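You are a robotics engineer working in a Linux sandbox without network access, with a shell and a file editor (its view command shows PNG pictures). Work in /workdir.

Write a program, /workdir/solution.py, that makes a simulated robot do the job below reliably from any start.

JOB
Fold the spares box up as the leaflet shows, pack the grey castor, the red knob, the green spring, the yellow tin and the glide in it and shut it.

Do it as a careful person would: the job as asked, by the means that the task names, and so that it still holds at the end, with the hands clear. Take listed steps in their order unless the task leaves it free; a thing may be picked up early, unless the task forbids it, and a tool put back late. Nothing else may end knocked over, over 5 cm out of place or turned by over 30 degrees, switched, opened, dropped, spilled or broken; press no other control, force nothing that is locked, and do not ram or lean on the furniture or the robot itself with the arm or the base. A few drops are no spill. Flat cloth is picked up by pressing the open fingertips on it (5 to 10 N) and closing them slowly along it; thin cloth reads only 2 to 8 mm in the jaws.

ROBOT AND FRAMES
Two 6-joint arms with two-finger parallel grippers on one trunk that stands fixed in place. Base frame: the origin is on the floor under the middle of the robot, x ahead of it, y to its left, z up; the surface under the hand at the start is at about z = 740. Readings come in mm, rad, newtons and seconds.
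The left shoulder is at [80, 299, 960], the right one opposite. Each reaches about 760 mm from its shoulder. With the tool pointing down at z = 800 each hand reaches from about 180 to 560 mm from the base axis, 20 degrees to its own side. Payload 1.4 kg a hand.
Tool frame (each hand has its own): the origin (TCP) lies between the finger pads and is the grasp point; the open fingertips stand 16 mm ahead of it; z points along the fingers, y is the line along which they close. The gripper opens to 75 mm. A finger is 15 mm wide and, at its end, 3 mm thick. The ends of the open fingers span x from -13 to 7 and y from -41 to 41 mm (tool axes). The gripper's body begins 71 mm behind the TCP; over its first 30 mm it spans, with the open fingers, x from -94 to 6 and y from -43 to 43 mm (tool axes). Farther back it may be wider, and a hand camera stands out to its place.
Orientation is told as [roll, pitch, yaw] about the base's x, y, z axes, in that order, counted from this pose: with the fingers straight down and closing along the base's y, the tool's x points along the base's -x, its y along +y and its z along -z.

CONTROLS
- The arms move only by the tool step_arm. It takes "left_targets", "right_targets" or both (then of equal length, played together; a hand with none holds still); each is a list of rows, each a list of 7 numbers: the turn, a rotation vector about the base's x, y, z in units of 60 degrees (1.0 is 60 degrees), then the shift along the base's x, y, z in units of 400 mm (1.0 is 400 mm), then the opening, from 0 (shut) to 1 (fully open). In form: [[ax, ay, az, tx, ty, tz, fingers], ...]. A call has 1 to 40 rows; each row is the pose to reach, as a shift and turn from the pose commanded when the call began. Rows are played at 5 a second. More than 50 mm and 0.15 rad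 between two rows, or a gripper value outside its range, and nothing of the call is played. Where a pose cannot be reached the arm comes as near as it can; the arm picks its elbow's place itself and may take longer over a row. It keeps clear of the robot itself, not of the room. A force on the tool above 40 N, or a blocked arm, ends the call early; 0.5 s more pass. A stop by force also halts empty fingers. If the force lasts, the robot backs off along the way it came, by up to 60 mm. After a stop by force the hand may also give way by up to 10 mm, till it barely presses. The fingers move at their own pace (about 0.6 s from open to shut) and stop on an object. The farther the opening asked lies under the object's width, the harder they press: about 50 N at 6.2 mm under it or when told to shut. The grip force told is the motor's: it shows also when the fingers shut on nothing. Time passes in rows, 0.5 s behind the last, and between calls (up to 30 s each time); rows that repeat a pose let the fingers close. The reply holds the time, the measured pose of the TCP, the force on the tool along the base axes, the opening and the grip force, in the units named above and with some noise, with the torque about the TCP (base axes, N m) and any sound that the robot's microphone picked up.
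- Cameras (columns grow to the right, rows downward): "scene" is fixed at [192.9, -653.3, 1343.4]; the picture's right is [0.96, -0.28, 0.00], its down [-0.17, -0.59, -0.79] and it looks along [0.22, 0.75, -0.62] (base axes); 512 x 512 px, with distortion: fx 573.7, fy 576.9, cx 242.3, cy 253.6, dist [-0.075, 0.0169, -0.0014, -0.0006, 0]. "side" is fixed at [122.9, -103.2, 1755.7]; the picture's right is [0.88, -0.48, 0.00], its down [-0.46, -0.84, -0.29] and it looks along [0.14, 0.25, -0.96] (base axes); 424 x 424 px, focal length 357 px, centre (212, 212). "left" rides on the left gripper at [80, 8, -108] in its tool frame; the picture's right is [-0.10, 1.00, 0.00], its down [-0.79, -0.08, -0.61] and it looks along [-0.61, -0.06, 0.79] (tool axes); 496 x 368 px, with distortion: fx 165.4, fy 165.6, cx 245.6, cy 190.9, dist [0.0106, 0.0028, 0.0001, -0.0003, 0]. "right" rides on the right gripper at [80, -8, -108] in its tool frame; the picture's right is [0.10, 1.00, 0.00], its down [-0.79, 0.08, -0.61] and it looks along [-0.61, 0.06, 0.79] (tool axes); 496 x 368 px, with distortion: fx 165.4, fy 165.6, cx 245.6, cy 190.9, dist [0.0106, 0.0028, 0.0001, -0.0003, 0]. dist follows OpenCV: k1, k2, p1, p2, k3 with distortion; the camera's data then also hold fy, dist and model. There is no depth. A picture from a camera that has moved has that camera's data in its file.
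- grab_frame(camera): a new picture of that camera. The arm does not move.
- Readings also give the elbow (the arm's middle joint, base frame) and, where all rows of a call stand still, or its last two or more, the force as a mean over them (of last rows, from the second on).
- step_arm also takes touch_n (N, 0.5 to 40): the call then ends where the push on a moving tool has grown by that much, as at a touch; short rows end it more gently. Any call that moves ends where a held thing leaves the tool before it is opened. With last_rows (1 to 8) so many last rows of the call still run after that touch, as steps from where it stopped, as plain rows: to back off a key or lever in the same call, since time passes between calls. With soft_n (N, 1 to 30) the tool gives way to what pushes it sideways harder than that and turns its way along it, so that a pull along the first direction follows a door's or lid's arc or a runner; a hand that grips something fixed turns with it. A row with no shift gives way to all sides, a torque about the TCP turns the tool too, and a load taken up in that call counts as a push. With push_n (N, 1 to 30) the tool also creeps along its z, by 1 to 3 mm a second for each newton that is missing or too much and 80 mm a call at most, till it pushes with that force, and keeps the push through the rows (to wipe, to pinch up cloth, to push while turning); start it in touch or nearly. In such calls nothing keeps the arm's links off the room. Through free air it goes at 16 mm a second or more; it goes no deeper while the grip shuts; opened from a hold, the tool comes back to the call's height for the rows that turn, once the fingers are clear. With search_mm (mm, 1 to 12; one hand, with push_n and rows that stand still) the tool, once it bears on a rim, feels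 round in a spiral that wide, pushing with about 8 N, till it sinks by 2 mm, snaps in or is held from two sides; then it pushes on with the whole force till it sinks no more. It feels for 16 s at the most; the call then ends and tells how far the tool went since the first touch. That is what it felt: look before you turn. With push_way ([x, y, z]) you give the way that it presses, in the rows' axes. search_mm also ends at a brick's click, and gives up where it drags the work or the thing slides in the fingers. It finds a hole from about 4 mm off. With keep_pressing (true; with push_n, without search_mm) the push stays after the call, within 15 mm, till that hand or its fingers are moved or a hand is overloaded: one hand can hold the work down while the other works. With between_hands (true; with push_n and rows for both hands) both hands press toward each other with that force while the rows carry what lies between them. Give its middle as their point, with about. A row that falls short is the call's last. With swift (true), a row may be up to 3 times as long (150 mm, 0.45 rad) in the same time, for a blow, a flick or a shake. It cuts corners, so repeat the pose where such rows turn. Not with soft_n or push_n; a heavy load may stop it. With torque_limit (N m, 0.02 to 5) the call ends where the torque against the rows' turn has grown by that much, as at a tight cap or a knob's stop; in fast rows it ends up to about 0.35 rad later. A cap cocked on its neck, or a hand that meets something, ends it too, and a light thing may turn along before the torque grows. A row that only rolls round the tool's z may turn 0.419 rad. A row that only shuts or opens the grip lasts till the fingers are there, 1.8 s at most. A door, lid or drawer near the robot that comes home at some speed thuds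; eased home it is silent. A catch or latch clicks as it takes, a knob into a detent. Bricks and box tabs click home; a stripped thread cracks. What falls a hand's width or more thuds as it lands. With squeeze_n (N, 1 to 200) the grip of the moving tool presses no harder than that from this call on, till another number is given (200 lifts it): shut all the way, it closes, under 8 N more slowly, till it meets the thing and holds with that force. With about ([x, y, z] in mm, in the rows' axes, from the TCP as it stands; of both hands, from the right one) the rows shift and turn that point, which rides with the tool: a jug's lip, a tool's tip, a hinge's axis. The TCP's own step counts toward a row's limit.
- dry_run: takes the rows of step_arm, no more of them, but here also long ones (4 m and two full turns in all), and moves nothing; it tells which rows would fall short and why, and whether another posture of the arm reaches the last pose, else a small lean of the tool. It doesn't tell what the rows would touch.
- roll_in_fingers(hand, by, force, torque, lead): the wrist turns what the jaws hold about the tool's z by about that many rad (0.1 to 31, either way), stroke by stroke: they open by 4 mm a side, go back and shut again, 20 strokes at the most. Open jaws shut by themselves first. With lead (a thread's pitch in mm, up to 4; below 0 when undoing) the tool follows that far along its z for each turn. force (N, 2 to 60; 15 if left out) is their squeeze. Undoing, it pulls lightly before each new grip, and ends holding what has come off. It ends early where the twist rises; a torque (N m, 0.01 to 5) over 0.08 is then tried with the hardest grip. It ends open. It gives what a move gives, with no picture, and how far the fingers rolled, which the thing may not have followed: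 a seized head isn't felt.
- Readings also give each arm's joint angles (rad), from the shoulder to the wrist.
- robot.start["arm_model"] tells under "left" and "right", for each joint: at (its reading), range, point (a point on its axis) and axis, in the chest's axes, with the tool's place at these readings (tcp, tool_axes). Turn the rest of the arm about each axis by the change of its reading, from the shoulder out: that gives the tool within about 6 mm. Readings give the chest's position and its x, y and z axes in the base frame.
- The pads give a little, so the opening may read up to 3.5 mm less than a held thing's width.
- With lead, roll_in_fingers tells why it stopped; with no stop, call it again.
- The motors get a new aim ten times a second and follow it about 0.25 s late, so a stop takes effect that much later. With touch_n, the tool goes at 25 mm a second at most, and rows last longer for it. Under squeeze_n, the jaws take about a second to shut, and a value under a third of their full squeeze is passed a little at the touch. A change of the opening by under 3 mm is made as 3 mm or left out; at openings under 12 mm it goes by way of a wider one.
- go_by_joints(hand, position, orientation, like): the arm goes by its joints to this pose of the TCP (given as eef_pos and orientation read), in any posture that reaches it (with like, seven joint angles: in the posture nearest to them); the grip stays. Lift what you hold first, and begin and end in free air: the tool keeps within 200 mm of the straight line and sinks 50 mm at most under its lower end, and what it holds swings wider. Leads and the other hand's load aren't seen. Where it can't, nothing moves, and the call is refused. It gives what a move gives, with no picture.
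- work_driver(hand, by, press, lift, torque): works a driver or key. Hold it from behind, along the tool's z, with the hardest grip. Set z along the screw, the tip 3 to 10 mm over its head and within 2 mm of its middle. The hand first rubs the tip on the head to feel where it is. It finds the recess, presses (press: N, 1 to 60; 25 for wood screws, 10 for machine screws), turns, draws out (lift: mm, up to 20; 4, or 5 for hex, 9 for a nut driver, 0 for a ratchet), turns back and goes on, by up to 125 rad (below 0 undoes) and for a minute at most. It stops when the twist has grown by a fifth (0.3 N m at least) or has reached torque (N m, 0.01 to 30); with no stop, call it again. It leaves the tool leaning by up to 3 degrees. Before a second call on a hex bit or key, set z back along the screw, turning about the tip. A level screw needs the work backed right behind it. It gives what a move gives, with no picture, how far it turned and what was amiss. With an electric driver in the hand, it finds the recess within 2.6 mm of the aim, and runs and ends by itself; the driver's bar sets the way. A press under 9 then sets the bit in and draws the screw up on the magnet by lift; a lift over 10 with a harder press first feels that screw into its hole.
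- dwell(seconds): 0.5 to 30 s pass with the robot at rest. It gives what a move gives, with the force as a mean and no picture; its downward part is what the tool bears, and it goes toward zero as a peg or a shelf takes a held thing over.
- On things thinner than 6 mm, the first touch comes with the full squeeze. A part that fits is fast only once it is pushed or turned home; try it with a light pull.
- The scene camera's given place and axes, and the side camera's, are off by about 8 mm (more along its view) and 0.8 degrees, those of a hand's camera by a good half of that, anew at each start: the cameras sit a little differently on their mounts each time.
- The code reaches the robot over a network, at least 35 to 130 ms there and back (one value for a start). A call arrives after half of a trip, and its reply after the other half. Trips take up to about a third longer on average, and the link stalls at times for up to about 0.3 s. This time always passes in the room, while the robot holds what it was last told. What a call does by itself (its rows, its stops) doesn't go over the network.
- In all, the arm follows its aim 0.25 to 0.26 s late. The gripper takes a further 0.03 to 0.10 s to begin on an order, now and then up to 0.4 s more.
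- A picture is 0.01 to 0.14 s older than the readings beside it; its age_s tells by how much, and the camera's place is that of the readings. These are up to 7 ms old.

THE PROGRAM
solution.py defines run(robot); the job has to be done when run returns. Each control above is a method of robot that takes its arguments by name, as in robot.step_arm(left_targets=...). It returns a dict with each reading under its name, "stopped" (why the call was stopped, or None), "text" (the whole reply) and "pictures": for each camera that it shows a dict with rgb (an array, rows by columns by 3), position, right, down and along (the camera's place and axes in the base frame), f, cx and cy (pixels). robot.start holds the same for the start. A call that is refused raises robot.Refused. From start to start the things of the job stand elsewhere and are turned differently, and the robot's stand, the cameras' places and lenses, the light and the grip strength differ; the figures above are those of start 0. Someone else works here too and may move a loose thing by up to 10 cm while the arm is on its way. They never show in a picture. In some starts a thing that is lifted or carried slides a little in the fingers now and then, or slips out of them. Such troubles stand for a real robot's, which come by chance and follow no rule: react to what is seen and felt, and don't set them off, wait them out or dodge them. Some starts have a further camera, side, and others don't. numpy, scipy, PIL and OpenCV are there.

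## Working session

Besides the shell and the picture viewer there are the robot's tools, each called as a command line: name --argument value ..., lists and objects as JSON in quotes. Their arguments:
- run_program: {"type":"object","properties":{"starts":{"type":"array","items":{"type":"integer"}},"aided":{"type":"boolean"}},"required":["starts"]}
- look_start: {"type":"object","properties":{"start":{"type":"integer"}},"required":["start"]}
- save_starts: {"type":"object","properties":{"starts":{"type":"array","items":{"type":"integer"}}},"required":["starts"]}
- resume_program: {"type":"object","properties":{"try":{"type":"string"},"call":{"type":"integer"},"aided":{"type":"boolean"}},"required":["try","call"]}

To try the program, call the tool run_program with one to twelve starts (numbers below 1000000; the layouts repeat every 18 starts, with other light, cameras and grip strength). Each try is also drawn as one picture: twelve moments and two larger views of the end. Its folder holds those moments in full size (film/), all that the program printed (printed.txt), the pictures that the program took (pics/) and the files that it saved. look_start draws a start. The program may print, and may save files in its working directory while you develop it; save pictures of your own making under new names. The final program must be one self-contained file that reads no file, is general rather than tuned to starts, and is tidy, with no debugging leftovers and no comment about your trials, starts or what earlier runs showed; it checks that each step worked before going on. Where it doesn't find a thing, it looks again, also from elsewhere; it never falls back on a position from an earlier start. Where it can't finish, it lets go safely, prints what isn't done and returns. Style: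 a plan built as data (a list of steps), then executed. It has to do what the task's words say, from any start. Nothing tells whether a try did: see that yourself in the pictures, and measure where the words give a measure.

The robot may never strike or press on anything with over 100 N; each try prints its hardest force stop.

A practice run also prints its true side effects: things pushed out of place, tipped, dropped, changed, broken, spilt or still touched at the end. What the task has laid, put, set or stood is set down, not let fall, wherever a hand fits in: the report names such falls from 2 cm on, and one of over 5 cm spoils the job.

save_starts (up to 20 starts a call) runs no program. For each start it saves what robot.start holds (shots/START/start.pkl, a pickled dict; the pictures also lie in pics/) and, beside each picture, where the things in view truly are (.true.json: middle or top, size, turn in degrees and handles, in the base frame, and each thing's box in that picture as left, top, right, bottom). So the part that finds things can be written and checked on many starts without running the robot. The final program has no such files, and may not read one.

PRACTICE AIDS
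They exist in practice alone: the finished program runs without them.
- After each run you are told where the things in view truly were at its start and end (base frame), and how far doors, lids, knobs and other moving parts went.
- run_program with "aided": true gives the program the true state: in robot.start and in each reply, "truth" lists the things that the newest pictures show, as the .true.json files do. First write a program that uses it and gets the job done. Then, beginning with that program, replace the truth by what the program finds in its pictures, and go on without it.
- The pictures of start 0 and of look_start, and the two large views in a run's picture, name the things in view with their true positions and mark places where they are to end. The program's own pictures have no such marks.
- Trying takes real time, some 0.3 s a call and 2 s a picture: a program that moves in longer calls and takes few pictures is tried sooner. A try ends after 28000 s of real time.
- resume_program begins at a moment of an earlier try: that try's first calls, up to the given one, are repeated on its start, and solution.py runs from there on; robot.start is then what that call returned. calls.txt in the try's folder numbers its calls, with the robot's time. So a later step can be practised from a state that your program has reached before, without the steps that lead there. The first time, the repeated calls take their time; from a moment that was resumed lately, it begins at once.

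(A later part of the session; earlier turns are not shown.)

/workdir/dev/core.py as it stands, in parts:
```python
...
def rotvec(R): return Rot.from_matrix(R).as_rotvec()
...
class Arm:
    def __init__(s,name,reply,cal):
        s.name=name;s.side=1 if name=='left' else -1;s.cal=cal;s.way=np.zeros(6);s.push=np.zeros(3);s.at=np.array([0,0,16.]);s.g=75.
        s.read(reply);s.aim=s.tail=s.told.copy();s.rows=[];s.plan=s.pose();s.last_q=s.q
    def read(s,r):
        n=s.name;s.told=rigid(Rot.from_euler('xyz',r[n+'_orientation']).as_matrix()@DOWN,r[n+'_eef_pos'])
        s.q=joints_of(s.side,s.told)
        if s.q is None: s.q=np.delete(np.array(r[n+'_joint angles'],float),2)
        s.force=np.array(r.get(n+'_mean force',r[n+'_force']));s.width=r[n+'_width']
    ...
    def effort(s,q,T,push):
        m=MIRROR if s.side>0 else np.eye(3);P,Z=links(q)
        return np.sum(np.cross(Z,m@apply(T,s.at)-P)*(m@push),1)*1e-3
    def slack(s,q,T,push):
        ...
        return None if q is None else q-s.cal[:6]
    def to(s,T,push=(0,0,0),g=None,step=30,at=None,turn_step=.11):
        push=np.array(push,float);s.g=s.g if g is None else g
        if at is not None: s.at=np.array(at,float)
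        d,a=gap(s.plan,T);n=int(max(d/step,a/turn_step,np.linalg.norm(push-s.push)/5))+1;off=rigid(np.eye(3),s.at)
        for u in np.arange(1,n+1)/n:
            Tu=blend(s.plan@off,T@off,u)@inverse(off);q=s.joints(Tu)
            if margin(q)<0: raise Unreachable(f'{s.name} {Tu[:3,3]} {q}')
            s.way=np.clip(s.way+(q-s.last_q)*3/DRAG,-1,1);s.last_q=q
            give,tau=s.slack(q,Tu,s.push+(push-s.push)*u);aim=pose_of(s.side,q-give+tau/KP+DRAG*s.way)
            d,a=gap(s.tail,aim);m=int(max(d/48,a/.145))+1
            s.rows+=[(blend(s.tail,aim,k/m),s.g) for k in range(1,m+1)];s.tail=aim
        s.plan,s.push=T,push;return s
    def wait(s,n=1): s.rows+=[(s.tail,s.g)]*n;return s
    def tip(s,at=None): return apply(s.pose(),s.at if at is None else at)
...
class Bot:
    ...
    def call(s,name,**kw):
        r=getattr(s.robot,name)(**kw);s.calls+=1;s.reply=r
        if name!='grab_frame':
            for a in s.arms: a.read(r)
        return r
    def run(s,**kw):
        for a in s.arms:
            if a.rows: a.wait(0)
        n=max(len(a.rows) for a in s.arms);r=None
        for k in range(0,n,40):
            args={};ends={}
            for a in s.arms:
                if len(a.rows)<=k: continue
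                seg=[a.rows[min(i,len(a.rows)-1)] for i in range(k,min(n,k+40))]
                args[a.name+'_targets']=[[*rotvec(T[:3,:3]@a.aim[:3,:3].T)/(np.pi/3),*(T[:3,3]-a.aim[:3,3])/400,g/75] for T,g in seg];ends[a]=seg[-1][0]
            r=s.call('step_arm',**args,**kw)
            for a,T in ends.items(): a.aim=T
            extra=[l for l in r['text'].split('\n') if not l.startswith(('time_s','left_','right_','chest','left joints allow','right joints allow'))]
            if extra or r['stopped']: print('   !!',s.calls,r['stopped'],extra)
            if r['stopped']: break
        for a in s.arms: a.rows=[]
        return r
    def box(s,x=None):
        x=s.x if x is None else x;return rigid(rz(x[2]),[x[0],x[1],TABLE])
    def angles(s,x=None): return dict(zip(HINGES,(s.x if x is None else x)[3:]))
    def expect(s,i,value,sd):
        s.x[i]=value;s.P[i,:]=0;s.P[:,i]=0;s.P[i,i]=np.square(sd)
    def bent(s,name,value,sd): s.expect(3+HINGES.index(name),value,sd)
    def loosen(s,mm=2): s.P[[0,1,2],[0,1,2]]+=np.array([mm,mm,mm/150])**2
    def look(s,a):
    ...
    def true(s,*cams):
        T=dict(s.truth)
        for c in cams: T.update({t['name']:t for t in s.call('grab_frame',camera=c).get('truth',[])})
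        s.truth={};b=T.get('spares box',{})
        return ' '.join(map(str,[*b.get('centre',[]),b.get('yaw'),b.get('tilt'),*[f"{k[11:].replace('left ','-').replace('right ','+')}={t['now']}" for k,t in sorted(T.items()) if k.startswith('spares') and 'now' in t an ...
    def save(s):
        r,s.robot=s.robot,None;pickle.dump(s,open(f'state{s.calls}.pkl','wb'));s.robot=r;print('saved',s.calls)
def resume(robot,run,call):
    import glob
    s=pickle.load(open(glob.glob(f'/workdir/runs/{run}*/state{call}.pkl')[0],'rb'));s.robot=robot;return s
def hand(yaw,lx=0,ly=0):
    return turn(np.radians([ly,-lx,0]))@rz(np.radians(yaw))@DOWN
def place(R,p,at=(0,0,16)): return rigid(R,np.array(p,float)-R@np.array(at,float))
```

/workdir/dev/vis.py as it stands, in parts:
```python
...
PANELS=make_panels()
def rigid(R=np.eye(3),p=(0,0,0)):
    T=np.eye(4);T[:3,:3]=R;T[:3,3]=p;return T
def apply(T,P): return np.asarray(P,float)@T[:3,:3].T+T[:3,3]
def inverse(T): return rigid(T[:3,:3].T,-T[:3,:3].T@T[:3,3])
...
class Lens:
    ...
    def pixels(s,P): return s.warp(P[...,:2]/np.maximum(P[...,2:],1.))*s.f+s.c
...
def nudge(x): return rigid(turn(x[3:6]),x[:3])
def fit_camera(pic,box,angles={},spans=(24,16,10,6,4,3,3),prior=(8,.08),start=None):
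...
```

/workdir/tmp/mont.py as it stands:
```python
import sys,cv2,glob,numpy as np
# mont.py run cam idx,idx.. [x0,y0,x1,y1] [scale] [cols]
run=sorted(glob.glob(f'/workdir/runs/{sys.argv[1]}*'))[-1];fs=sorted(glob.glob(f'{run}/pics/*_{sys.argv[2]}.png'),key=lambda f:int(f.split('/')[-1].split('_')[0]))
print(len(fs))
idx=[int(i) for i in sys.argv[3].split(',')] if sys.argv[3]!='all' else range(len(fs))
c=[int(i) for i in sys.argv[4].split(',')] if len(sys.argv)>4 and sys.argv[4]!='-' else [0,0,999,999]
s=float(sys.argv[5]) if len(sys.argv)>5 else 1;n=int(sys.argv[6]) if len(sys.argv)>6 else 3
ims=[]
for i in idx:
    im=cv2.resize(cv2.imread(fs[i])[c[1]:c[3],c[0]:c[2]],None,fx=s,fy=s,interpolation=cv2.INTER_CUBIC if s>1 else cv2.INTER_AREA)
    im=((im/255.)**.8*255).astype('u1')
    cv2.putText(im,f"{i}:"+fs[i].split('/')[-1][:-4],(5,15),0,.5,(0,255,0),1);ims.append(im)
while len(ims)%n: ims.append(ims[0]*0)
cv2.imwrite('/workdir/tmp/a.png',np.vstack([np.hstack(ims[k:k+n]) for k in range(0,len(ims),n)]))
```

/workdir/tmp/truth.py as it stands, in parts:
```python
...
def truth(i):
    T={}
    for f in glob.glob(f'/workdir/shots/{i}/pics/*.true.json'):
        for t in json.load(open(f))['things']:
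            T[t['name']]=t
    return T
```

run_program --starts '[13]' --aided true

```text
start 13: the program crashed; ended at 28 s after 22 calls; force stops 0; side effects: none; picture: runs/014_start13/film.png
truly, at the start (base frame, mm): spares box middle [447.0, -7.0, 741.0], turned -8.0 degrees; grey castor middle [350.0, -300.0, 760.0], turned -85.0 degrees; spares box inside top [447.0, -6.0, 743.0], turned -8.0 degrees; red knob middle [505.0, -276.0, 756.0], turned -177.0 degrees; green spring middle [330.0, -375.0, 753.0], turned -130.0 degrees; yellow tin middle [299.0, 302.0, 751.0], turned 9.0 degrees; glide middle [272.0, 389.0, 760.0], turned 79.0 degrees; spares box left back ear middle [340.0, 112.0, 741.0], turned to 0.0 degrees (shut 90.0, open 0.0); spares box inner wall middle [423.0, -168.0, 741.0], turned to -0.0 degrees (shut 90.0, open 0.0); spares box wall top middle [427.0, -139.0, 741.0], turned to -0.0 degrees (shut 90.0, open 0.0); spares box left front ear middle [310.0, -91.0, 741.0], turned to -0.0 degrees (shut 90.0, open 0.0); spares box front wall middle [432.0, -110.0, 741.0], turned to -0.0 degrees (shut 90.0, open 0.0); spares box left side middle [325.0, 11.0, 741.0], turned to 0.0 degrees (shut 90.0, open 0.0); grey castor wheels middle [327.0, -302.0, 760.0], turned to -0.0 degrees (shut 0.0, open 360.0); spares box left lid wing middle [366.0, 211.0, 741.0], turned to 0.0 degrees (shut 90.0, open 0.0); spares box back wall middle [462.0, 95.0, 741.0], turned to -0.0 degrees (shut 90.0, open 0.0)
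truly, at the end (base frame, mm): spares box middle [447.0, -8.0, 742.0], turned -8.0 degrees; grey castor middle [350.0, -300.0, 760.0], turned -85.0 degrees; spares box inside top [447.0, -6.0, 743.0], turned -8.0 degrees; red knob middle [505.0, -276.0, 756.0], turned -177.0 degrees; green spring middle [330.0, -375.0, 753.0], turned -130.0 degrees; yellow tin middle [299.0, 302.0, 751.0], turned 9.0 degrees; glide middle [272.0, 389.0, 760.0], turned 79.0 degrees; spares box left back ear middle [340.0, 112.0, 742.0], turned to 1.3 degrees (shut 90.0, open 0.0); spares box left side middle [325.0, 11.0, 742.0], turned to -0.0 degrees (shut 90.0, open 0.0); spares box back wall middle [462.0, 95.0, 742.0], turned to 0.0 degrees (shut 90.0, open 0.0); grey castor wheels middle [327.0, -302.0, 760.0], turned to -0.0 degrees (shut 0.0, open 360.0); spares box left lid wing middle [366.0, 211.0, 742.0], turned to 0.0 degrees (shut 90.0, open 0.0); spares box left front ear middle [310.0, -91.0, 742.0], turned to 0.0 degrees (shut 90.0, open 0.0); spares box inner wall middle [423.0, -168.0, 742.0], turned to -0.0 degrees (shut 90.0, open 0.0); spares box wall top middle [427.0, -139.0, 742.0], turned to -0.0 degrees (shut 90.0, open 0.0); spares box lid middle [477.0, 191.0, 742.0], turned to -0.1 degrees (shut 90.0, open 0.0)
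truly, parts that move: spares box left back ear turns from 90 (shut) to 0 (open) degrees: 0 at the start, 0 to 1.3 on the way, 1.3 at the end; spares box inner wall turns from 90 (shut) to 0 (open) degrees: -0 at the start, -0 to -0 on the way, -0 at the end; spares box wall top turns from 90 (shut) to 0 (open) degrees: -0 at the start, -0 to -0 on the way, -0 at the end; spares box left front ear turns from 90 (shut) to 0 (open) degrees: -0 at the start, -0 to -0 on the way, 0 at the end; spares box front wall turns from 90 (shut) to 0 (open) degrees: -0 at the start, -0 to -0 on the way, -0 at the end; spares box left side turns from 90 (shut) to 0 (open) degrees: 0 at the start, -0.1 to 0 on the way, -0 at the end; grey castor wheels turns from 0 (shut) to 360 (open) degrees: -0 at the start, -0 to -0 on the way, -0 at the end; spares box left lid wing turns from 90 (shut) to 0 (open) degrees: 0 at the start, 0 to 0 on the way, 0 at the end
 (132, 134, 179) [446.  -6.] -7.7 [ 0.1 -0.6  0.6  0.8  0.9 -3.1] [ 0.4 -0.9 -1.7] [ 2.7 -1.1 -2. ]
right (162, 162, 226) [445.6  -5.4] -8.01 [-0.1 -0.8  1.  -0.8 -0.7  3.9] [-0.5  0.1 -8.7] [ 0.7 -4.1 -0.9]
left (118, 118, 138) [445.3  -4.9] -8.18 [-0.1 -0.7  1.1  0.8  0.9 -3.7] [ 0.3 -1.4 -2.1] [ 4.5 -2.3 -1.8]
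right (100, 100, 107) [445.5  -4.9] -8.14 [-0.1 -0.8  1.2 -1.1 -0.8  3.9] [-0.3  0.4 -8.9] [-0.3 -3.4 -0.1]
   !! 10 None ['left hand out of reach, approached as far as the arm can: row 10 (row 10: the arm would meet the other arm; short by 8.0 mm and 0.105 rad)', 'right hand out of reach, approached as far as the arm can: row 10 (row 10: the arm would meet the other arm; short by 4.0 mm and 0.052 rad)']
left (174, 174, 230) [445.6  -4.8] -8.2 [-0.1 -0.8  0.9  0.9  1.1 -3.8] [ 0.5 -1.4 -2.1] [ 4.3 -3.1 -2.6]
right (165, 165, 274) [445.7  -4.8] -8.12 [-0.2 -0.8  1.1 -1.  -0.9  3.8] [-0.3  0.6 -9. ] [-0.6 -2.5 -0.8]
   !! 13 None ['left hand out of reach, approached as far as the arm can: row 1 (row 1: the arm would meet the other arm; short by 7.0 mm and 0.052 rad)', 'right hand out of reach, approached as far as the arm can: row 1 (row 1: the arm would meet the other arm; short by 8.0 mm and 0.052 rad)']
left (180, 181, 232) [445.7  -4.8] -8.14 [-0.2 -0.9  1.   0.9  1.1 -3.8] [ 0.6 -1.4 -2. ] [ 4.3 -3.7 -2.7]
right (165, 165, 274) [445.6  -4.8] -8.12 [-0.3 -0.9  1.1 -1.  -0.9  3.8] [-0.4  0.6 -9. ] [-0.4 -2.2 -1. ]
left (119, 119, 149) [445.6  -5. ] -8.07 [-0.1 -0.9  0.8  1.   1.1 -3.7] [ 0.5 -1.4 -2.1] [ 4.  -3.1 -2.8]
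right (101, 101, 146) [445.6  -4.8] -8.16 [-0.1 -0.9  0.8 -0.9 -1.   4. ] [-0.3  0.5 -9. ] [-0.4 -3.7 -1.2]
saved 18
left [-125.7   56.3    5.3]
   down [-125.9   56.     4.2] [-2.8  5.8 14.2]
   push [-128.3   54.2    3.3] [ 1.9  7.5 30.2]
Traceback (most recent call last):
  File "solution.py", line 18, in run
    a.to(W@place(Rr,[X,Y*a.side+40,50]),g=0).to(W@place(Rr,[X,Y*a.side+40,8]),step=10).wait(1);B.run();print(a.name,apply(inverse(W),a.tip()))
    ~~~~^^^^^^^^^^^^^^^^^^^^^^^^^^^^^^^^^^^^
  File "/workdir/dev/core.py", line 55, in to
    if margin(q)<0: raise Unreachable(f'{s.name} {Tu[:3,3]} {q}')
                    ^^^^^^^^^^^^^^^^^^^^^^^^^^^^^^^^^^^^^^^^^^^^^
core.Unreachable: left [468.9  17.1 806. ] None
```

```bash
cd /workdir && python3 - <<'E'
import pickle
G=pickle.load(open('runs/003_start0/grip.pkl','rb'))
print(type(G),len(G))
for g in G: print([ (type(x).__name__, list(x.keys())[:4] if isinstance(x,dict) else x) for x in g] if not isinstance(g,dict) else list(g.keys()))
E
cat runs/003_start0/solution.py | head -40
```

```text
<class 'list'> 7
[('ndarray', array([ 330.6, -280.7,  902.8])), ('ndarray', array([[-0.9999855 , -0.00196495,  0.00501385],
       [-0.00199997,  0.99997357, -0.00698993],
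       [-0.00499998, -0.00699986, -0.999963  ]])), ('float', 75.0), ('dict', ['position', 'right', 'down', 'along']), ('dict', ['position', 'right', 'down', 'along'])]
[('ndarray', array([ 331.1, -280.3,  898.8])), ('ndarray', array([[-0.77059946,  0.63726552, -0.00831406],
       [ 0.63730014,  0.77061252, -0.00220777],
       [ 0.00499998, -0.00699986, -0.999963  ]])), ('float', 75.0), ('dict', ['position', 'right', 'down', 'along']), ('dict', ['position', 'right', 'down', 'along'])]
[('ndarray', array([ 329.9, -279. ,  898.8])), ('ndarray', array([[-9.56498745e-02,  9.95402597e-01, -4.97705446e-03],
       [ 9.95415040e-01,  9.56486789e-02, -4.78247380e-04],
       [ 0.00000000e+00, -4.99997917e-03, -9.99987500e-01]])), ('float', 75.0), ('dict', ['position', 'right', 'down', 'along']), ('dict', ['position', 'right', 'down', 'along'])]
[('ndarray', array([ 329.4, -279.2,  898.2])), ('ndarray', array([[-9.46544118e-02,  9.95497748e-01, -4.97753022e-03],
       [ 9.95510192e-01,  9.46532287e-02, -4.73270087e-04],
       [ 0.00000000e+00, -4.99997917e-03, -9.99987500e-01]])), ('float', 0.0), ('dict', ['position', 'right', 'down', 'along']), ('dict', ['position', 'right', 'down', 'along'])]
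[('ndarray', array([ 329.5, -280.9,  899.8])), ('ndarray', array([[-0.9999375 ,  0.01100376,  0.00197787],
       [ 0.01099976,  0.99993746, -0.00202188],
       [-0.002     , -0.00199999, -0.999996  ]])), ('float', 0.0), ('dict', ['position', 'right', 'down', 'along']), ('dict', ['position', 'right', 'down', 'along'])]
[('ndarray', array([ 330.9, -281. ,  898.6])), ('ndarray', array([[-0.50621393, -0.86239275, -0.00511829],
       [-0.86239345,  0.50623092, -0.00279333],
       [ 0.00499998,  0.00299996, -0.999983  ]])), ('float', 0.0), ('dict', ['position', 'right', 'down', 'along']), ('dict', ['position', 'right', 'down', 'along'])]
[('ndarray', array([ 330.8, -279.7,  898.9])), ('ndarray', array([[-0.5044904 , -0.86340918, -0.0037448 ],
       [-0.86340803,  0.50450034, -0.00244466],
       [ 0.00399999,  0.00199998, -0.99999   ]])), ('float', 75.0), ('dict', ['position', 'right', 'down', 'along']), ('dict', ['position', 'right', 'down', 'along'])]
import sys; sys.path.insert(0,'/workdir/dev')
from lib import *
def run(robot):
    B=Bot(robot);L,R=B.L,B.R
    B.go(L,[300,420,960],rpy(0,0,0))
    pics=[]
    for yaw,g in ((0,1),(-40,1),(-85,1),(-85,0),(0,0),(60,0),(60,1)):
        B.go(R,[330,-280,900],rpy(0,0,yaw),g,hold=4);pics.append((R.p,R.R,R.w,B.pic('scene'),B.pic('right')))
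    pickle.dump(pics,open('grip.pkl','wb'))
    B.go(R,[330,-330,900],rpy(0,0,0),0)
    rng=np.random.default_rng(0)
    for k in range(40):
        P={}
        for a in (L,R):
            while 1:
                if k%4==0: p=np.array([rng.uniform(270,450),a.side*rng.uniform(150,400),rng.uniform(820,900)]);Rr=rpy(rng.uniform(-15,15),rng.uniform(-25,0),-a.side*rng.uniform(-30,60))
                else: p=a.ap+rng.normal(0,[3,6,10][k%4-1],3);Rr=a.aR
                if margin(ik(a.side,p,Rr))>.1 and ik(a.side,p,Rr)[2]>.5: break
            P[a]=B.line(a,p,Rr,0)
        B.play(P)
    B.go(L,[300,420,960],rpy(0,0,0))
    B.go(R,[400,-330,800],rpy(0,0,0),0)
    B.go(R,[400,-330,775],rpy(0,0,0),0,v=10)
    for z in list(range(770,735,-2))+list(range(738,772,4)):
        B.go(R,[400,-330,z],hold=2);print(z,R.p,R.f,(R.q-ik(-1,R.ap,R.aR))*1000)
    pickle.dump(B.log,open('log.pkl','wb'))
    print('.'*1500)
```

```bash
cd /workdir && cat > dev/shape.py <<'E'
from vis import *
def block(x,y,z): return np.array([[a,b,c] for a in x for b in y for c in z],float)
def ring(c,r,z): return np.array([[c+r*np.cos(a),r*np.sin(a),h] for a in np.arange(8)*np.pi/4 for h in z])
def hand_parts(g,side):
    w=g/2;F=np.array([[7,0,16],[-8,0,16],[7,3.5,16],[-8,3.5,16],[7,0,-71],[-62,0,-71],[7,9,-50],[-62,9,-71],[-8,26,-71],[-45,26,-71]])
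    return [(F+[0,w,0])*[1,s,1] for s in (1,-1)]+[block((-94,6),(-44,44),(-71,-104)),ring(-44,33,(-104,-200)),block((-20,90),(side*8-14,side*8+14),(-120,-150)),block((62,104),(side*8-22,side*8+22),(-98,-140))]
E
cat > tmp/g.py <<'E'
import sys;sys.path.insert(0,'dev')
from shape import *
import pickle
G=pickle.load(open('runs/003_start0/grip.pkl','rb'));ims=[]
for k in (0,2,3,1,5,6):
    p,R,w,sc,_=G[k];L=Lens(sc);im=cv2.resize(np.clip((sc['rgb'][...,::-1]/255.)**.55*255,0,255).astype(np.uint8),None,fx=1,fy=1)
    for part in hand_parts(w,-1):
        uv=L.pixels(apply(inverse(L.pose)@rigid(R,p),part));cv2.polylines(im,[cv2.convexHull(np.round(uv).astype(np.int32))],True,(0,255,0),1)
    ims.append(im[:430,40:480])
cv2.imwrite('tmp/a.png',np.vstack([np.hstack(ims[:3]),np.hstack(ims[3:])]))
E
python3 tmp/g.py
```

```text
(no output)
```

View /workdir/tmp/a.png

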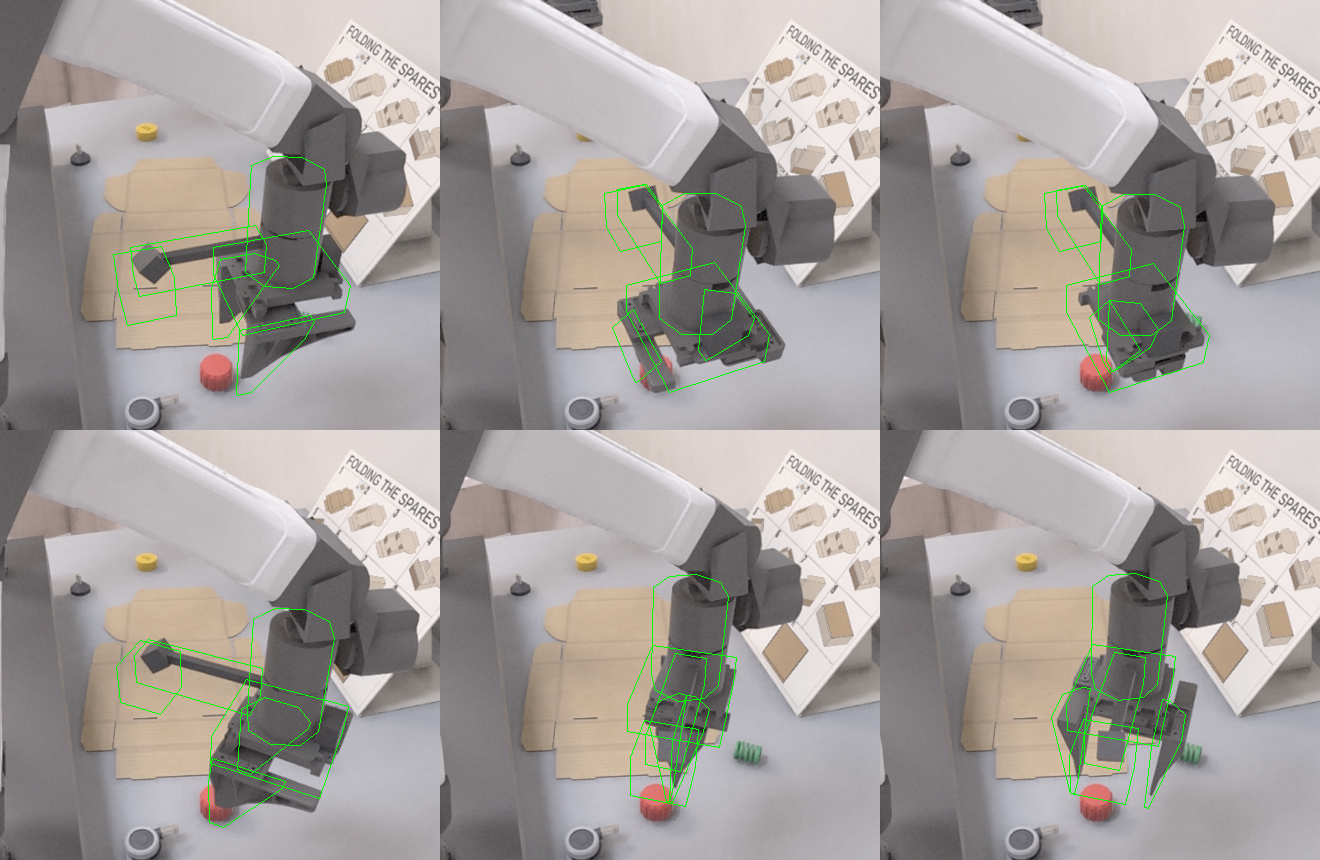

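```bash
cd /workdir && python3 - <<'E'
s=open('/workdir/dev/core.py').read()
s=s.replace("s.push=np.zeros(3);s.at","s.push=np.zeros(6);s.at")
s=s.replace("return np.sum(np.cross(Z,m@apply(T,s.at)-P)*(m@push),1)*1e-3","return (np.cross(Z,m@apply(T,s.at)-P)@(m@push[:3])-s.side*Z@(m@push[3:]))*1e-3")
s=s.replace("def to(s,T,push=(0,0,0),g=None,step=30,at=None,turn_step=.11):\n        push=np.array(push,float)","def to(s,T,push=(0,0,0),g=None,step=30,at=None,turn_step=.11,twist=(0,0,0)):\n        push=np.r_[push,twist].astype(float)")
s=s.replace("np.linalg.norm(push-s.push)/5","np.linalg.norm((push-s.push)[:3])/5")
s+='''
def calibrate(B):
    c=B.x[:2].copy()
    for k,(dx,dy,z,yaw,lx,ly) in enumerate([(-30,170,880,0,0,0),(-80,190,840,-50,0,-15),(-60,200,820,10,20,0)]):
        for a in B.arms:
            a.to(place(hand(yaw*a.side,lx,ly*a.side),[c[0]+dx,c[1]+dy*a.side,z]),step=40).wait(2)
        B.run()
        for a in B.arms: B.look(a)
def begin(robot):
    B=Bot(robot)
    b=[t for t in robot.start['truth'] if t['name']=='spares box'][0]
    B.expect([0,1,2],[*b['centre'][:2],np.radians(b['yaw'])],[3,3,.01])
    calibrate(B)
    for a in B.arms: a.to(place(hand(0),[330,260*a.side,880]),step=40)
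    B.run();B.save();return B
'''
open('/workdir/dev/core.py','w').write(s)
E
cat > solution.py <<'E'
import sys; sys.path.insert(0,'/workdir/dev')
from core import *
def pinchlift(B,a,S,Pz,lean=0,top=45,inset=8):
    W=B.box();M=W[:3,:3];Y=30;X=-96.6+inset
    def pose(al,g,z=0):
        return W@place(ry(np.radians(al-3))@hand(-90,0,-lean),[X,Y,3+z],(0,g/2,16))
    g0=53.2+inset+6;g1=g0-6
    a.to(pose(0,g0,40),g=g0,at=(0,g0/2,16),step=40).wait(1);B.run();B.look(a);W=B.box()
    a.to(pose(0,g0,6),step=10).to(pose(0,g0,0),step=3,push=(0,0,-8),twist=M@[0,-3*g0,0]).wait(1);B.run()
    info=lambda:print('  ',*[apply(inverse(W),a.tip((0,s*a.width/2,16))) for s in (-1,1)],a.width,M.T@a.force,B.true(a.name))
    info()
    a.to(pose(0,g0,0),push=(0,0,-Pz),twist=M@[0,-3*g0,0]).wait(1);B.run();info()
    a.to(pose(0,g1,0),push=(0,0,-Pz),twist=M@[0,-3*g0,0],g=0,at=(0,g1/2,16)).wait(5);B.run(squeeze_n=S);info()
    for al in (3,6,10,15,22,30,40,50):
        if al>top: break
        F=min(al,22)*.3
        a.to(pose(al,g1),push=(0,0,-Pz+F),twist=M@[0,F*g1,0],turn_step=.04);B.run();print(al,end='');info()
    a.to(pose(al,g1),g=75).wait(2).to(pose(al,g1,50)).to(pose(0,g1,70));B.run(squeeze_n=200);info();B.loosen(2)
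def run(robot):
    B=begin(robot);L,R=B.arms
    R.to(place(hand(0),[330,-380,900]));B.run();B.save()
    pinchlift(B,L,16,28)
    print('.'*10)
E
```

```text
(no output)
```

run_program --starts '[13]' --aided true

```text
start 13: the program crashed; ended at 32 s after 31 calls; force stops 0; side effects: none; picture: runs/015_start13/film.png
truly, at the start (base frame, mm): spares box middle [447.0, -7.0, 741.0], turned -8.0 degrees; grey castor middle [350.0, -300.0, 760.0], turned -85.0 degrees; spares box inside top [447.0, -6.0, 743.0], turned -8.0 degrees; red knob middle [505.0, -276.0, 756.0], turned -177.0 degrees; green spring middle [330.0, -375.0, 753.0], turned -130.0 degrees; yellow tin middle [299.0, 302.0, 751.0], turned 9.0 degrees; glide middle [272.0, 389.0, 760.0], turned 79.0 degrees; spares box left back ear middle [340.0, 112.0, 741.0], turned to 0.0 degrees (shut 90.0, open 0.0); spares box inner wall middle [423.0, -168.0, 741.0], turned to -0.0 degrees (shut 90.0, open 0.0); spares box wall top middle [427.0, -139.0, 741.0], turned to -0.0 degrees (shut 90.0, open 0.0); spares box left front ear middle [310.0, -91.0, 741.0], turned to -0.0 degrees (shut 90.0, open 0.0); spares box front wall middle [432.0, -110.0, 741.0], turned to -0.0 degrees (shut 90.0, open 0.0); spares box left side middle [325.0, 11.0, 741.0], turned to 0.0 degrees (shut 90.0, open 0.0); grey castor wheels middle [327.0, -302.0, 760.0], turned to -0.0 degrees (shut 0.0, open 360.0); spares box left lid wing middle [366.0, 211.0, 741.0], turned to 0.0 degrees (shut 90.0, open 0.0); spares box back wall middle [462.0, 95.0, 741.0], turned to -0.0 degrees (shut 90.0, open 0.0)
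truly, at the end (base frame, mm): spares box middle [433.0, -4.0, 742.0], turned -8.0 degrees; grey castor middle [350.0, -300.0, 760.0], turned -85.0 degrees; spares box inside top [433.0, -2.0, 743.0], turned -8.0 degrees; red knob middle [505.0, -276.0, 756.0], turned -177.0 degrees; green spring middle [330.0, -375.0, 753.0], turned -130.0 degrees; yellow tin middle [299.0, 302.0, 751.0], turned 9.0 degrees; glide middle [272.0, 389.0, 760.0], turned 79.0 degrees; spares box left side middle [311.0, 15.0, 744.0], turned to 5.3 degrees (shut 90.0, open 0.0); spares box left back ear middle [327.0, 116.0, 744.0], turned to 0.1 degrees (shut 90.0, open 0.0); spares box back wall middle [448.0, 98.0, 742.0], turned to 0.1 degrees (shut 90.0, open 0.0); spares box left front ear middle [296.0, -87.0, 744.0], turned to -0.0 degrees (shut 90.0, open 0.0); grey castor wheels middle [327.0, -302.0, 760.0], turned to -0.0 degrees (shut 0.0, open 360.0); spares box front wall middle [418.0, -106.0, 742.0], turned to 0.0 degrees (shut 90.0, open 0.0); spares box left lid wing middle [352.0, 215.0, 742.0], turned to 0.1 degrees (shut 90.0, open 0.0); spares box wall top middle [414.0, -135.0, 742.0], turned to -0.0 degrees (shut 90.0, open 0.0); spares box lid middle [463.0, 195.0, 742.0], turned to -0.1 degrees (shut 90.0, open 0.0)
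truly, parts that move: spares box left back ear turns from 90 (shut) to 0 (open) degrees: 0 at the start, 0 to 0.1 on the way, 0.1 at the end; spares box inner wall turns from 90 (shut) to 0 (open) degrees: -0 at the start, -0 to -0 on the way, -0 at the end; spares box wall top turns from 90 (shut) to 0 (open) degrees: -0 at the start, -0 to -0 on the way, -0 at the end; spares box left front ear turns from 90 (shut) to 0 (open) degrees: -0 at the start, -0 to -0 on the way, -0 at the end; spares box front wall turns from 90 (shut) to 0 (open) degrees: -0 at the start, -0 to 0.1 on the way, 0 at the end; spares box left side turns from 90 (shut) to 0 (open) degrees: 0 at the start, 0 to 23.5 on the way, 5.3 at the end; grey castor wheels turns from 0 (shut) to 360 (open) degrees: -0 at the start, -0 to -0 on the way, -0 at the end; spares box left lid wing turns from 90 (shut) to 0 (open) degrees: 0 at the start, 0 to 0.1 on the way, 0.1 at the end
saved 10
saved 11
   [-158.    31.2    0.7] [-91.1  30.9   3.7] 67.0 [ 1.  -0.3 11.3] 447.0 -8.0 741.0 -8.0 0
   [-160.8   34.5   -3.3] [-93.9  34.1  -1. ] 66.9 [ 1.3 -0.3 31.1] 447.0 -8.0 741.0 -8.0 0
   [-153.3   34.    -2.2] [-95.6  33.5  -0.1] 57.8 [-1.1 -2.3 29.6] 445.0 -7.0 741.0 -8.0 0
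3   [-153.3   34.3    0.6] [-95.5  33.8   0.1] 57.8 [-3.2 -2.4 27. ] 445.0 -7.0 741.0 -8.0 0 -side=3.0
6   [-152.4   33.7    4.8] [-94.9  33.1   1.7] 57.6 [-2.4 -2.5 26.7] 445.0 -7.0 741.0 -8.0 0 -side=6.2
10   [-151.3   33.3    9.9] [-94.5  32.7   2.6] 57.3 [-3.  -2.1 26.7] 445.0 -7.0 741.0 -8.0 0 -side=11.0
15   [-149.8   32.9   15.6] [-94.2  32.4   3.2] 57.0 [-1.2 -1.9 24.3] 445.0 -7.0 741.0 -8.0 0 -side=16.9
22   [-148.    32.3   21.9] [-101.9   32.6    4.1] 49.4 [ 4.1 -5.2 21.7] 445.0 -7.0 741.0 -9.0 0 -side=23.5
   !! 30 stopped in row 4 (left hand): the held thing left the tool; the commanded pose is now the measured one ['stopped in row 4 (left hand): the held thing left the tool; the commanded pose is now the measured one']
30   [-134.3   36.    18.8] [-121.5   36.2   11.8] 14.6 [-3.6  2.8  0.4] 433.0 -4.0 741.0 -8.0 0 -side=5.3
Traceback (most recent call last):
  File "solution.py", line 22, in run
    pinchlift(B,L,16,28)
    ~~~~~~~~~^^^^^^^^^^^
  File "solution.py", line 17, in pinchlift
    a.to(pose(al,g1),push=(0,0,-Pz+F),twist=M@[0,F*g1,0],turn_step=.04);B.run();print(al,end='');info()
    ~~~~^^^^^^^^^^^^^^^^^^^^^^^^^^^^^^^^^^^^^^^^^^^^^^^^^^^^^^^^^^^^^^^
  File "/workdir/dev/core.py", line 55, in to
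    if margin(q)<0: raise Unreachable(f'{s.name} {Tu[:3,3]} {q}')
                    ^^^^^^^^^^^^^^^^^^^^^^^^^^^^^^^^^^^^^^^^^^^^^
core.Unreachable: left [346.9  39.7 773.1] [ 0.7  1.3  0.8  1.6  1.2 -1. ]
```

```bash
cd /workdir && python3 - <<'E'
s=open('/workdir/dev/core.py').read()
s=s.replace("            if r['stopped']: break\n","""            if r['stopped'] or 'out of reach' in r['text']:
                for a in ends: a.resync()
                break
""")
s=s.replace("    def wait(s,n=1)","    def resync(s): s.aim=s.tail=s.told.copy();s.push=np.zeros(6);s.plan=s.pose();s.last_q=s.q\n    def wait(s,n=1)")
open('/workdir/dev/core.py','w').write(s)
E
cat > dev/ops.py <<'E'
from core import *
rad=np.radians
def flap_frame(name,along):
    """x outward, z up, origin on the card's top at the crease"""
    _,way,dist,_=PANELS[name];x=np.array([*way,0.]);y=np.cross([0,0,1],x)
    return rigid(np.c_[x,y,[0,0,1]],x*dist+abs(y)*along+[0,0,3])
WIDTH={'side':53.2,'wing':45.,'flap':44.7}
def ratchet(B,a,name,along,flip,lean=0,S=17,Pz=30,Na=8,top=30,goal=109,log=print):
    Lw=WIDTH[name[:4]];d=75-Lw-5;F=B.box()@flap_frame(name,along);M=F[:3,:3]
    def put(th,g,z=0,down=0,inward=0,lift=0,ask=None,**kw):
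        at=np.array([0,-flip*g/2,16.]);R=ry(-rad(th))@rx(rad(lean))@hand(-90*flip)
        if lean: at[0]=5 if lean*flip<0 else -7
        a.to(F@place(R,[-d,0,z],at),at=at,push=M@[-inward,0,-down],twist=M@[0,-lift*g,0],g=g if ask is None else ask,**kw)
    def info(s): log(s,*[apply(inverse(F),a.tip((0,-s*flip*a.width/2,16))) for s in (1,-1)],a.width,M.T@a.force,B.true(a.name))
    put(-3,75,45,step=40);a.wait(1);B.run();B.look(a);F=B.box()@flap_frame(name,along);M=F[:3,:3]
    put(-3,75,6,step=10);put(-3,75,0,8,lift=-3,step=3);put(-3,75,0,Pz,lift=-3);B.run()
    g=d+Lw;put(-3,g,0,Pz,Na/2,-3,ask=g-9);a.wait(4);B.run(squeeze_n=S);info('shut')
    d0=a.width-Lw;al=0
    width=lambda al,th:d0*np.cos(rad(th))+Lw*np.cos(rad(al-th))+1.5*np.sin(rad(al-th))
    for cycle in range(5):
        e=Lw*np.sin(rad(al+3))+d0*np.sin(rad(3))-(4 if cycle==0 else 0);a0=al
        last=al>48
        for th in np.linspace(-3,top,9)[1:]:
            al=th+np.degrees(np.arcsin(min(1,(e+d0*np.sin(rad(th)))/Lw)))
            if last: al=a0+(goal-a0)*(th+3)/(top+3)
            g=width(al,th);k=min(1,(al-a0)/20)
            put(th,g,0,Pz-3*k,Na*(.5+.5*k),5*k*np.cos(rad(al-th)),ask=g-(5 if not last else 1))
        a.wait(1);r=B.run(squeeze_n=S);info(f'top {al:.0f} {g:.1f}')
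        if r['stopped']: break
        put(top,min(75,g+22),0,Pz);g=min(75,width(al-24,-3)+7);put(-2,g,0,Pz,turn_step=.12)
        if last: B.run(squeeze_n=S);info('end');break
        g=width(al-19,-2);put(-2,g,0,Pz,ask=g-2);a.wait(1);B.run(squeeze_n=S);info('grip');al-=19
    put(-2,g,0);put(-2,g,75);B.run(squeeze_n=200);B.loosen(2);B.bent(name,goal-19,8);B.look(a);log(B.fit,B.angles()[name],B.true())
E
cat > solution.py <<'E'
import sys; sys.path.insert(0,'/workdir/dev')
from ops import *
def run(robot):
    B=resume(robot,'015',11);L,R=B.arms
    ratchet(B,L,'side-',30,-1,top=28)
    B.save()
E
```

```text
(no output)
```

resume_program --try "015_start13" --call 11 --aided true

```text
start 13: the program crashed; ended at 37 s after 17 calls; force stops 0; side effects: spares pack is still touched; spares pack left side is still touched; picture: runs/016_start13/film.png
truly, at the start (base frame, mm): spares box middle [447.0, -7.0, 741.0], turned -8.0 degrees; grey castor middle [350.0, -300.0, 760.0], turned -85.0 degrees; spares box inside top [447.0, -6.0, 743.0], turned -8.0 degrees; red knob middle [505.0, -276.0, 756.0], turned -177.0 degrees; green spring middle [330.0, -375.0, 753.0], turned -130.0 degrees; yellow tin middle [299.0, 302.0, 751.0], turned 9.0 degrees; glide middle [272.0, 389.0, 760.0], turned 79.0 degrees; spares box left back ear middle [340.0, 112.0, 741.0], turned to 0.0 degrees (shut 90.0, open 0.0); spares box inner wall middle [423.0, -168.0, 741.0], turned to -0.0 degrees (shut 90.0, open 0.0); spares box wall top middle [427.0, -139.0, 741.0], turned to -0.0 degrees (shut 90.0, open 0.0); spares box left front ear middle [310.0, -91.0, 741.0], turned to -0.0 degrees (shut 90.0, open 0.0); spares box front wall middle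 [432.0, -110.0, 741.0], turned to -0.0 degrees (shut 90.0, open 0.0); spares box left side middle [325.0, 11.0, 741.0], turned to 0.0 degrees (shut 90.0, open 0.0); grey castor wheels middle [327.0, -302.0, 760.0], turned to -0.0 degrees (shut 0.0, open 360.0); spares box left lid wing middle [366.0, 211.0, 741.0], turned to 0.0 degrees (shut 90.0, open 0.0); spares box back wall middle [462.0, 95.0, 741.0], turned to -0.0 degrees (shut 90.0, open 0.0)
truly, at the end (base frame, mm): spares box middle [451.0, -8.0, 741.0], turned -8.0 degrees; grey castor middle [350.0, -300.0, 760.0], turned -85.0 degrees; spares box inside top [451.0, -6.0, 743.0], turned -8.0 degrees; red knob middle [505.0, -276.0, 756.0], turned -177.0 degrees; green spring middle [330.0, -375.0, 753.0], turned -130.0 degrees; yellow tin middle [299.0, 302.0, 751.0], turned 9.0 degrees; glide middle [272.0, 389.0, 760.0], turned 79.0 degrees; spares box left side middle [329.0, 8.0, 746.0], turned to 9.4 degrees (shut 90.0, open 0.0); spares box left back ear middle [343.0, 110.0, 746.0], turned to 0.1 degrees (shut 90.0, open 0.0); spares box left front ear middle [315.0, -93.0, 746.0], turned to -0.0 degrees (shut 90.0, open 0.0); spares box back wall middle [464.0, 94.0, 742.0], turned to 0.2 degrees (shut 90.0, open 0.0); grey castor wheels middle [327.0, -302.0, 760.0], turned to -0.0 degrees (shut 0.0, open 360.0); spares box left lid wing middle [367.0, 210.0, 742.0], turned to 0.0 degrees (shut 90.0, open 0.0); spares box front wall middle [437.0, -110.0, 742.0], turned to 0.6 degrees (shut 90.0, open 0.0); spares box wall top middle [433.0, -140.0, 742.0], turned to -0.0 degrees (shut 90.0, open 0.0); spares box lid middle [478.0, 191.0, 742.0], turned to -0.2 degrees (shut 90.0, open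 0.0)
truly, parts that move: spares box left back ear turns from 90 (shut) to 0 (open) degrees: 0 at the start, 0 to 0.1 on the way, 0.1 at the end; spares box inner wall turns from 90 (shut) to 0 (open) degrees: -0 at the start, -0 to -0 on the way, -0 at the end; spares box wall top turns from 90 (shut) to 0 (open) degrees: -0 at the start, -0 to -0 on the way, -0 at the end; spares box left front ear turns from 90 (shut) to 0 (open) degrees: -0 at the start, -0 to -0 on the way, -0 at the end; spares box front wall turns from 90 (shut) to 0 (open) degrees: -0 at the start, -0 to 0.6 on the way, 0.6 at the end; spares box left side turns from 90 (shut) to 0 (open) degrees: 0 at the start, 0 to 60.5 on the way, 9.4 at the end; grey castor wheels turns from 0 (shut) to 360 (open) degrees: -0 at the start, -0 to -0 on the way, -0 at the end; spares box left lid wing turns from 90 (shut) to 0 (open) degrees: 0 at the start, 0 to 0 on the way, 0 at the end
shut [-8.2 -4.4 -4.2] [57.7 -4.9 -6.2] 65.9 [ 2.8  2.9 30.5] 445.0 -7.0 741.0 -9.0 0
top 34 64.3 [-8.7 -2.5  2.8] [43.4 -2.5 33.7] 60.6 [ 5.3  2.6 24.5] 445.0 -7.0 741.0 -9.0 0 -side=40.1
grip [-6.9 -4.9 -4.7] [55.7 -5.  -5.5] 62.6 [ 3.6  1.6 31.2] 445.0 -7.0 741.0 -9.0 0 -side=14.8
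top 54 59.9 [-6.5 -2.9  2.6] [41.6 -2.4 31. ] 55.8 [ 3.8  1.6 24.3] 445.0 -7.0 741.0 -9.0 0 -side=53.4
grip [-3.7 -5.  -4.5] [54.1 -4.8 -4.3] 57.8 [ 3.2  1.1 31.6] 445.0 -7.0 741.0 -9.0 0 -side=22.9
top 75 48.5 [-2.2 -2.5  2.9] [40.  -1.5 29.1] 49.6 [19.4 -6.7 29.9] 445.0 -7.0 741.0 -8.0 0 -side=60.5
grip [-4.9 -3.6 -5. ] [51.6 -3.1 -3.6] 56.5 [ 3.6  1.4 33.4] 451.0 -8.0 741.0 -8.0 0 front wall=0.6 -side=9.4
Traceback (most recent call last):
  File "solution.py", line 5, in run
    ratchet(B,L,'side-',30,-1,top=28)
    ~~~~~~~^^^^^^^^^^^^^^^^^^^^^^^^^^
  File "/workdir/dev/ops.py", line 27, in ratchet
    put(th,g,0,Pz-3*k,Na*(.5+.5*k),5*k*np.cos(rad(al-th)),ask=g-(5 if not last else 1))
    ~~~^^^^^^^^^^^^^^^^^^^^^^^^^^^^^^^^^^^^^^^^^^^^^^^^^^^^^^^^^^^^^^^^^^^^^^^^^^^^^^^^
  File "/workdir/dev/ops.py", line 13, in put
    a.to(F@place(R,[-d,0,z],at),at=at,push=M@[-inward,0,-down],twist=M@[0,-lift*g,0],g=g if ask is None else ask,**kw)
    ~~~~^^^^^^^^^^^^^^^^^^^^^^^^^^^^^^^^^^^^^^^^^^^^^^^^^^^^^^^^^^^^^^^^^^^^^^^^^^^^^^^^^^^^^^^^^^^^^^^^^^^^^^^^^^^^^^
  File "/workdir/dev/core.py", line 55, in to
    if margin(q)<0: raise Unreachable(f'{s.name} {Tu[:3,3]} {q}')
                    ^^^^^^^^^^^^^^^^^^^^^^^^^^^^^^^^^^^^^^^^^^^^^
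core.Unreachable: left [370.7  36.5 762.1] [ 0.7  1.3  0.7  1.5  1.3 -1. ]
```

```bash
cd /workdir && ls runs/016_start13 runs/016_start13/pics | head -40; python3 tmp/mont.py 016_start13 left all 140,90,360,260 2 3
```

```text
runs/016_start13:
calls.txt
film
film.png
pics
printed.txt
solution.py
v013.jpg

runs/016_start13/pics:
017_left.json
017_left.png
021_left.json
021_left.png
023_left.json
023_left.png
025_left.json
025_left.png
028_left.json
028_left.png
030_left.json
030_left.png
033_left.json
033_left.png
035_left.json
035_left.png
8
```

View /workdir/tmp/a.png

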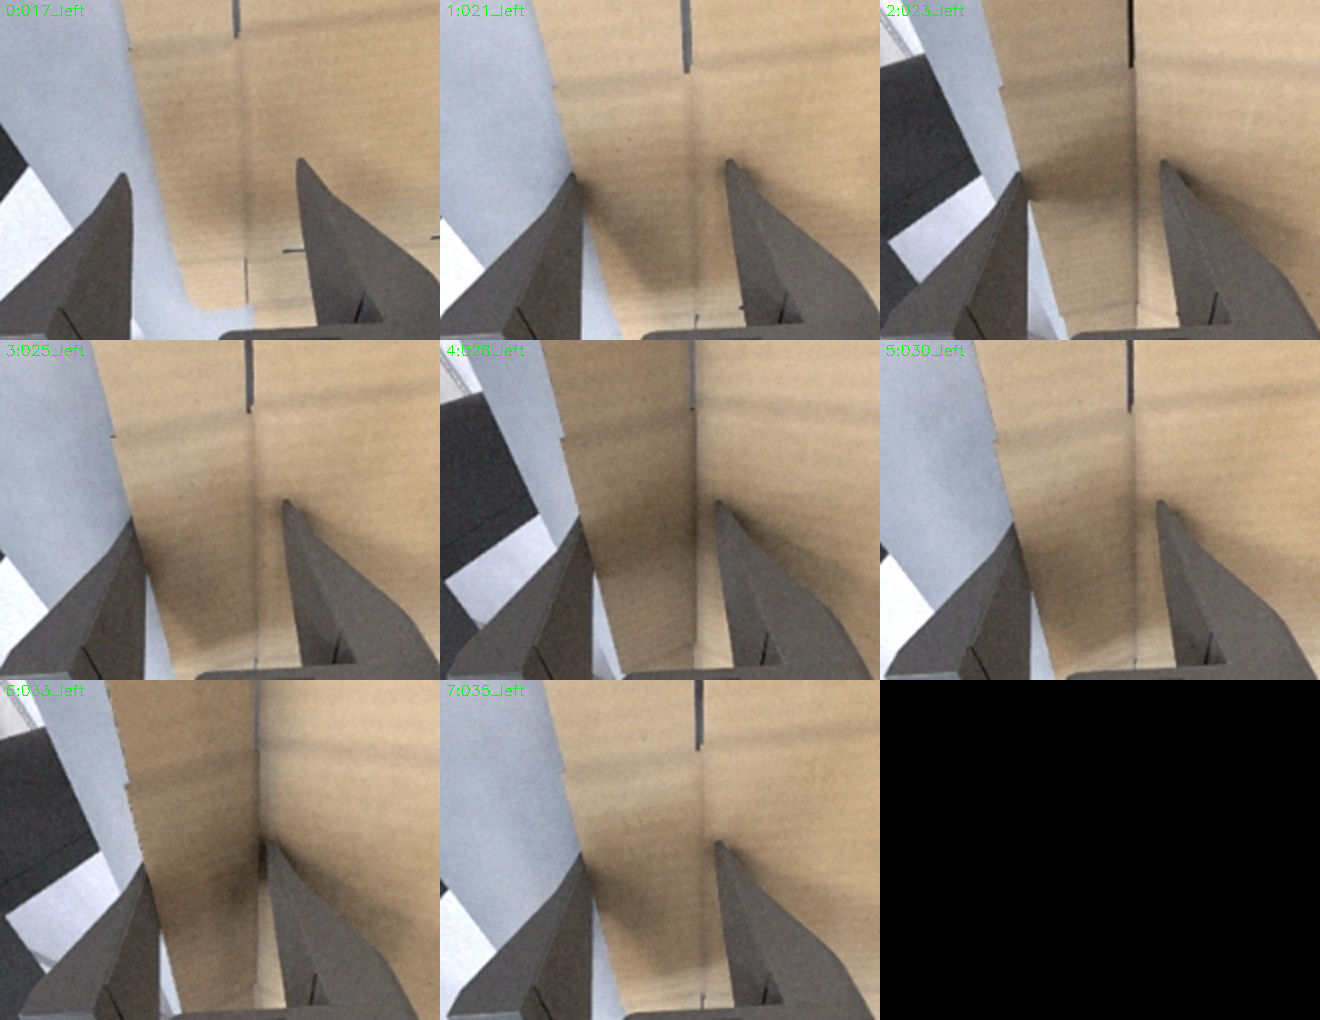

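```bash
cd /workdir && python3 - <<'E'
s=open('/workdir/dev/ops.py').read()
a=s.index("        put(top,min(75,g+22)");b=s.index("    put(-2,g,0);put")
s=s[:a]+'''        put(top,75,0,Pz);a.wait(1);B.run(squeeze_n=200);info('open')
        put(-2,75,0,Pz,turn_step=.12);B.run();info('back')
        if last: break
        g=width(al-19,-2);put(-2,g,0,Pz,ask=g-2);a.wait(1);B.run(squeeze_n=S);info('grip');al-=19
'''+s[b:]
s=s.replace("a.width,M.T@a.force,B.true(a.name))","a.width,M.T@a.force,seen())")
s=s.replace("    def info(s):","""    def seen():
        T=B.call('grab_frame',camera=a.name);pic=T['pictures'][a.name];B.truth={t['name']:t for t in T['truth']}
        A={name:t['now'] for k,t in B.truth.items() if k.endswith(NAME[name])}
        m=MOUNT[a.name]@nudge(a.cal[6:12]);C,o=fit_camera(pic,B.box()@rigid(np.eye(3),[0,0,1.5]),A,(12,6,4,3),start=a.pose()@m);E=inverse(F)@C@inverse(m)
        return 'cam',apply(E,(0,-flip*a.width/2,16)),np.degrees(M.T@rotvec(C[:3,:3]@(a.pose()@m)[:3,:3].T)),B.true()
    def info(s):""")
s=s.replace("seen())","*seen())").replace("for s in (1,-1)]","for s in (1,)]").replace("WIDTH={","NAME={'side-':'left side','side+':'right side','wing-':'left lid wing','wing+':'right lid wing','flap':'lid flap'}\nWIDTH={")
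open('/workdir/dev/ops.py','w').write(s)
E
sed -i 's/top=28/top=25/' solution.py
```

```text
(no output)
```

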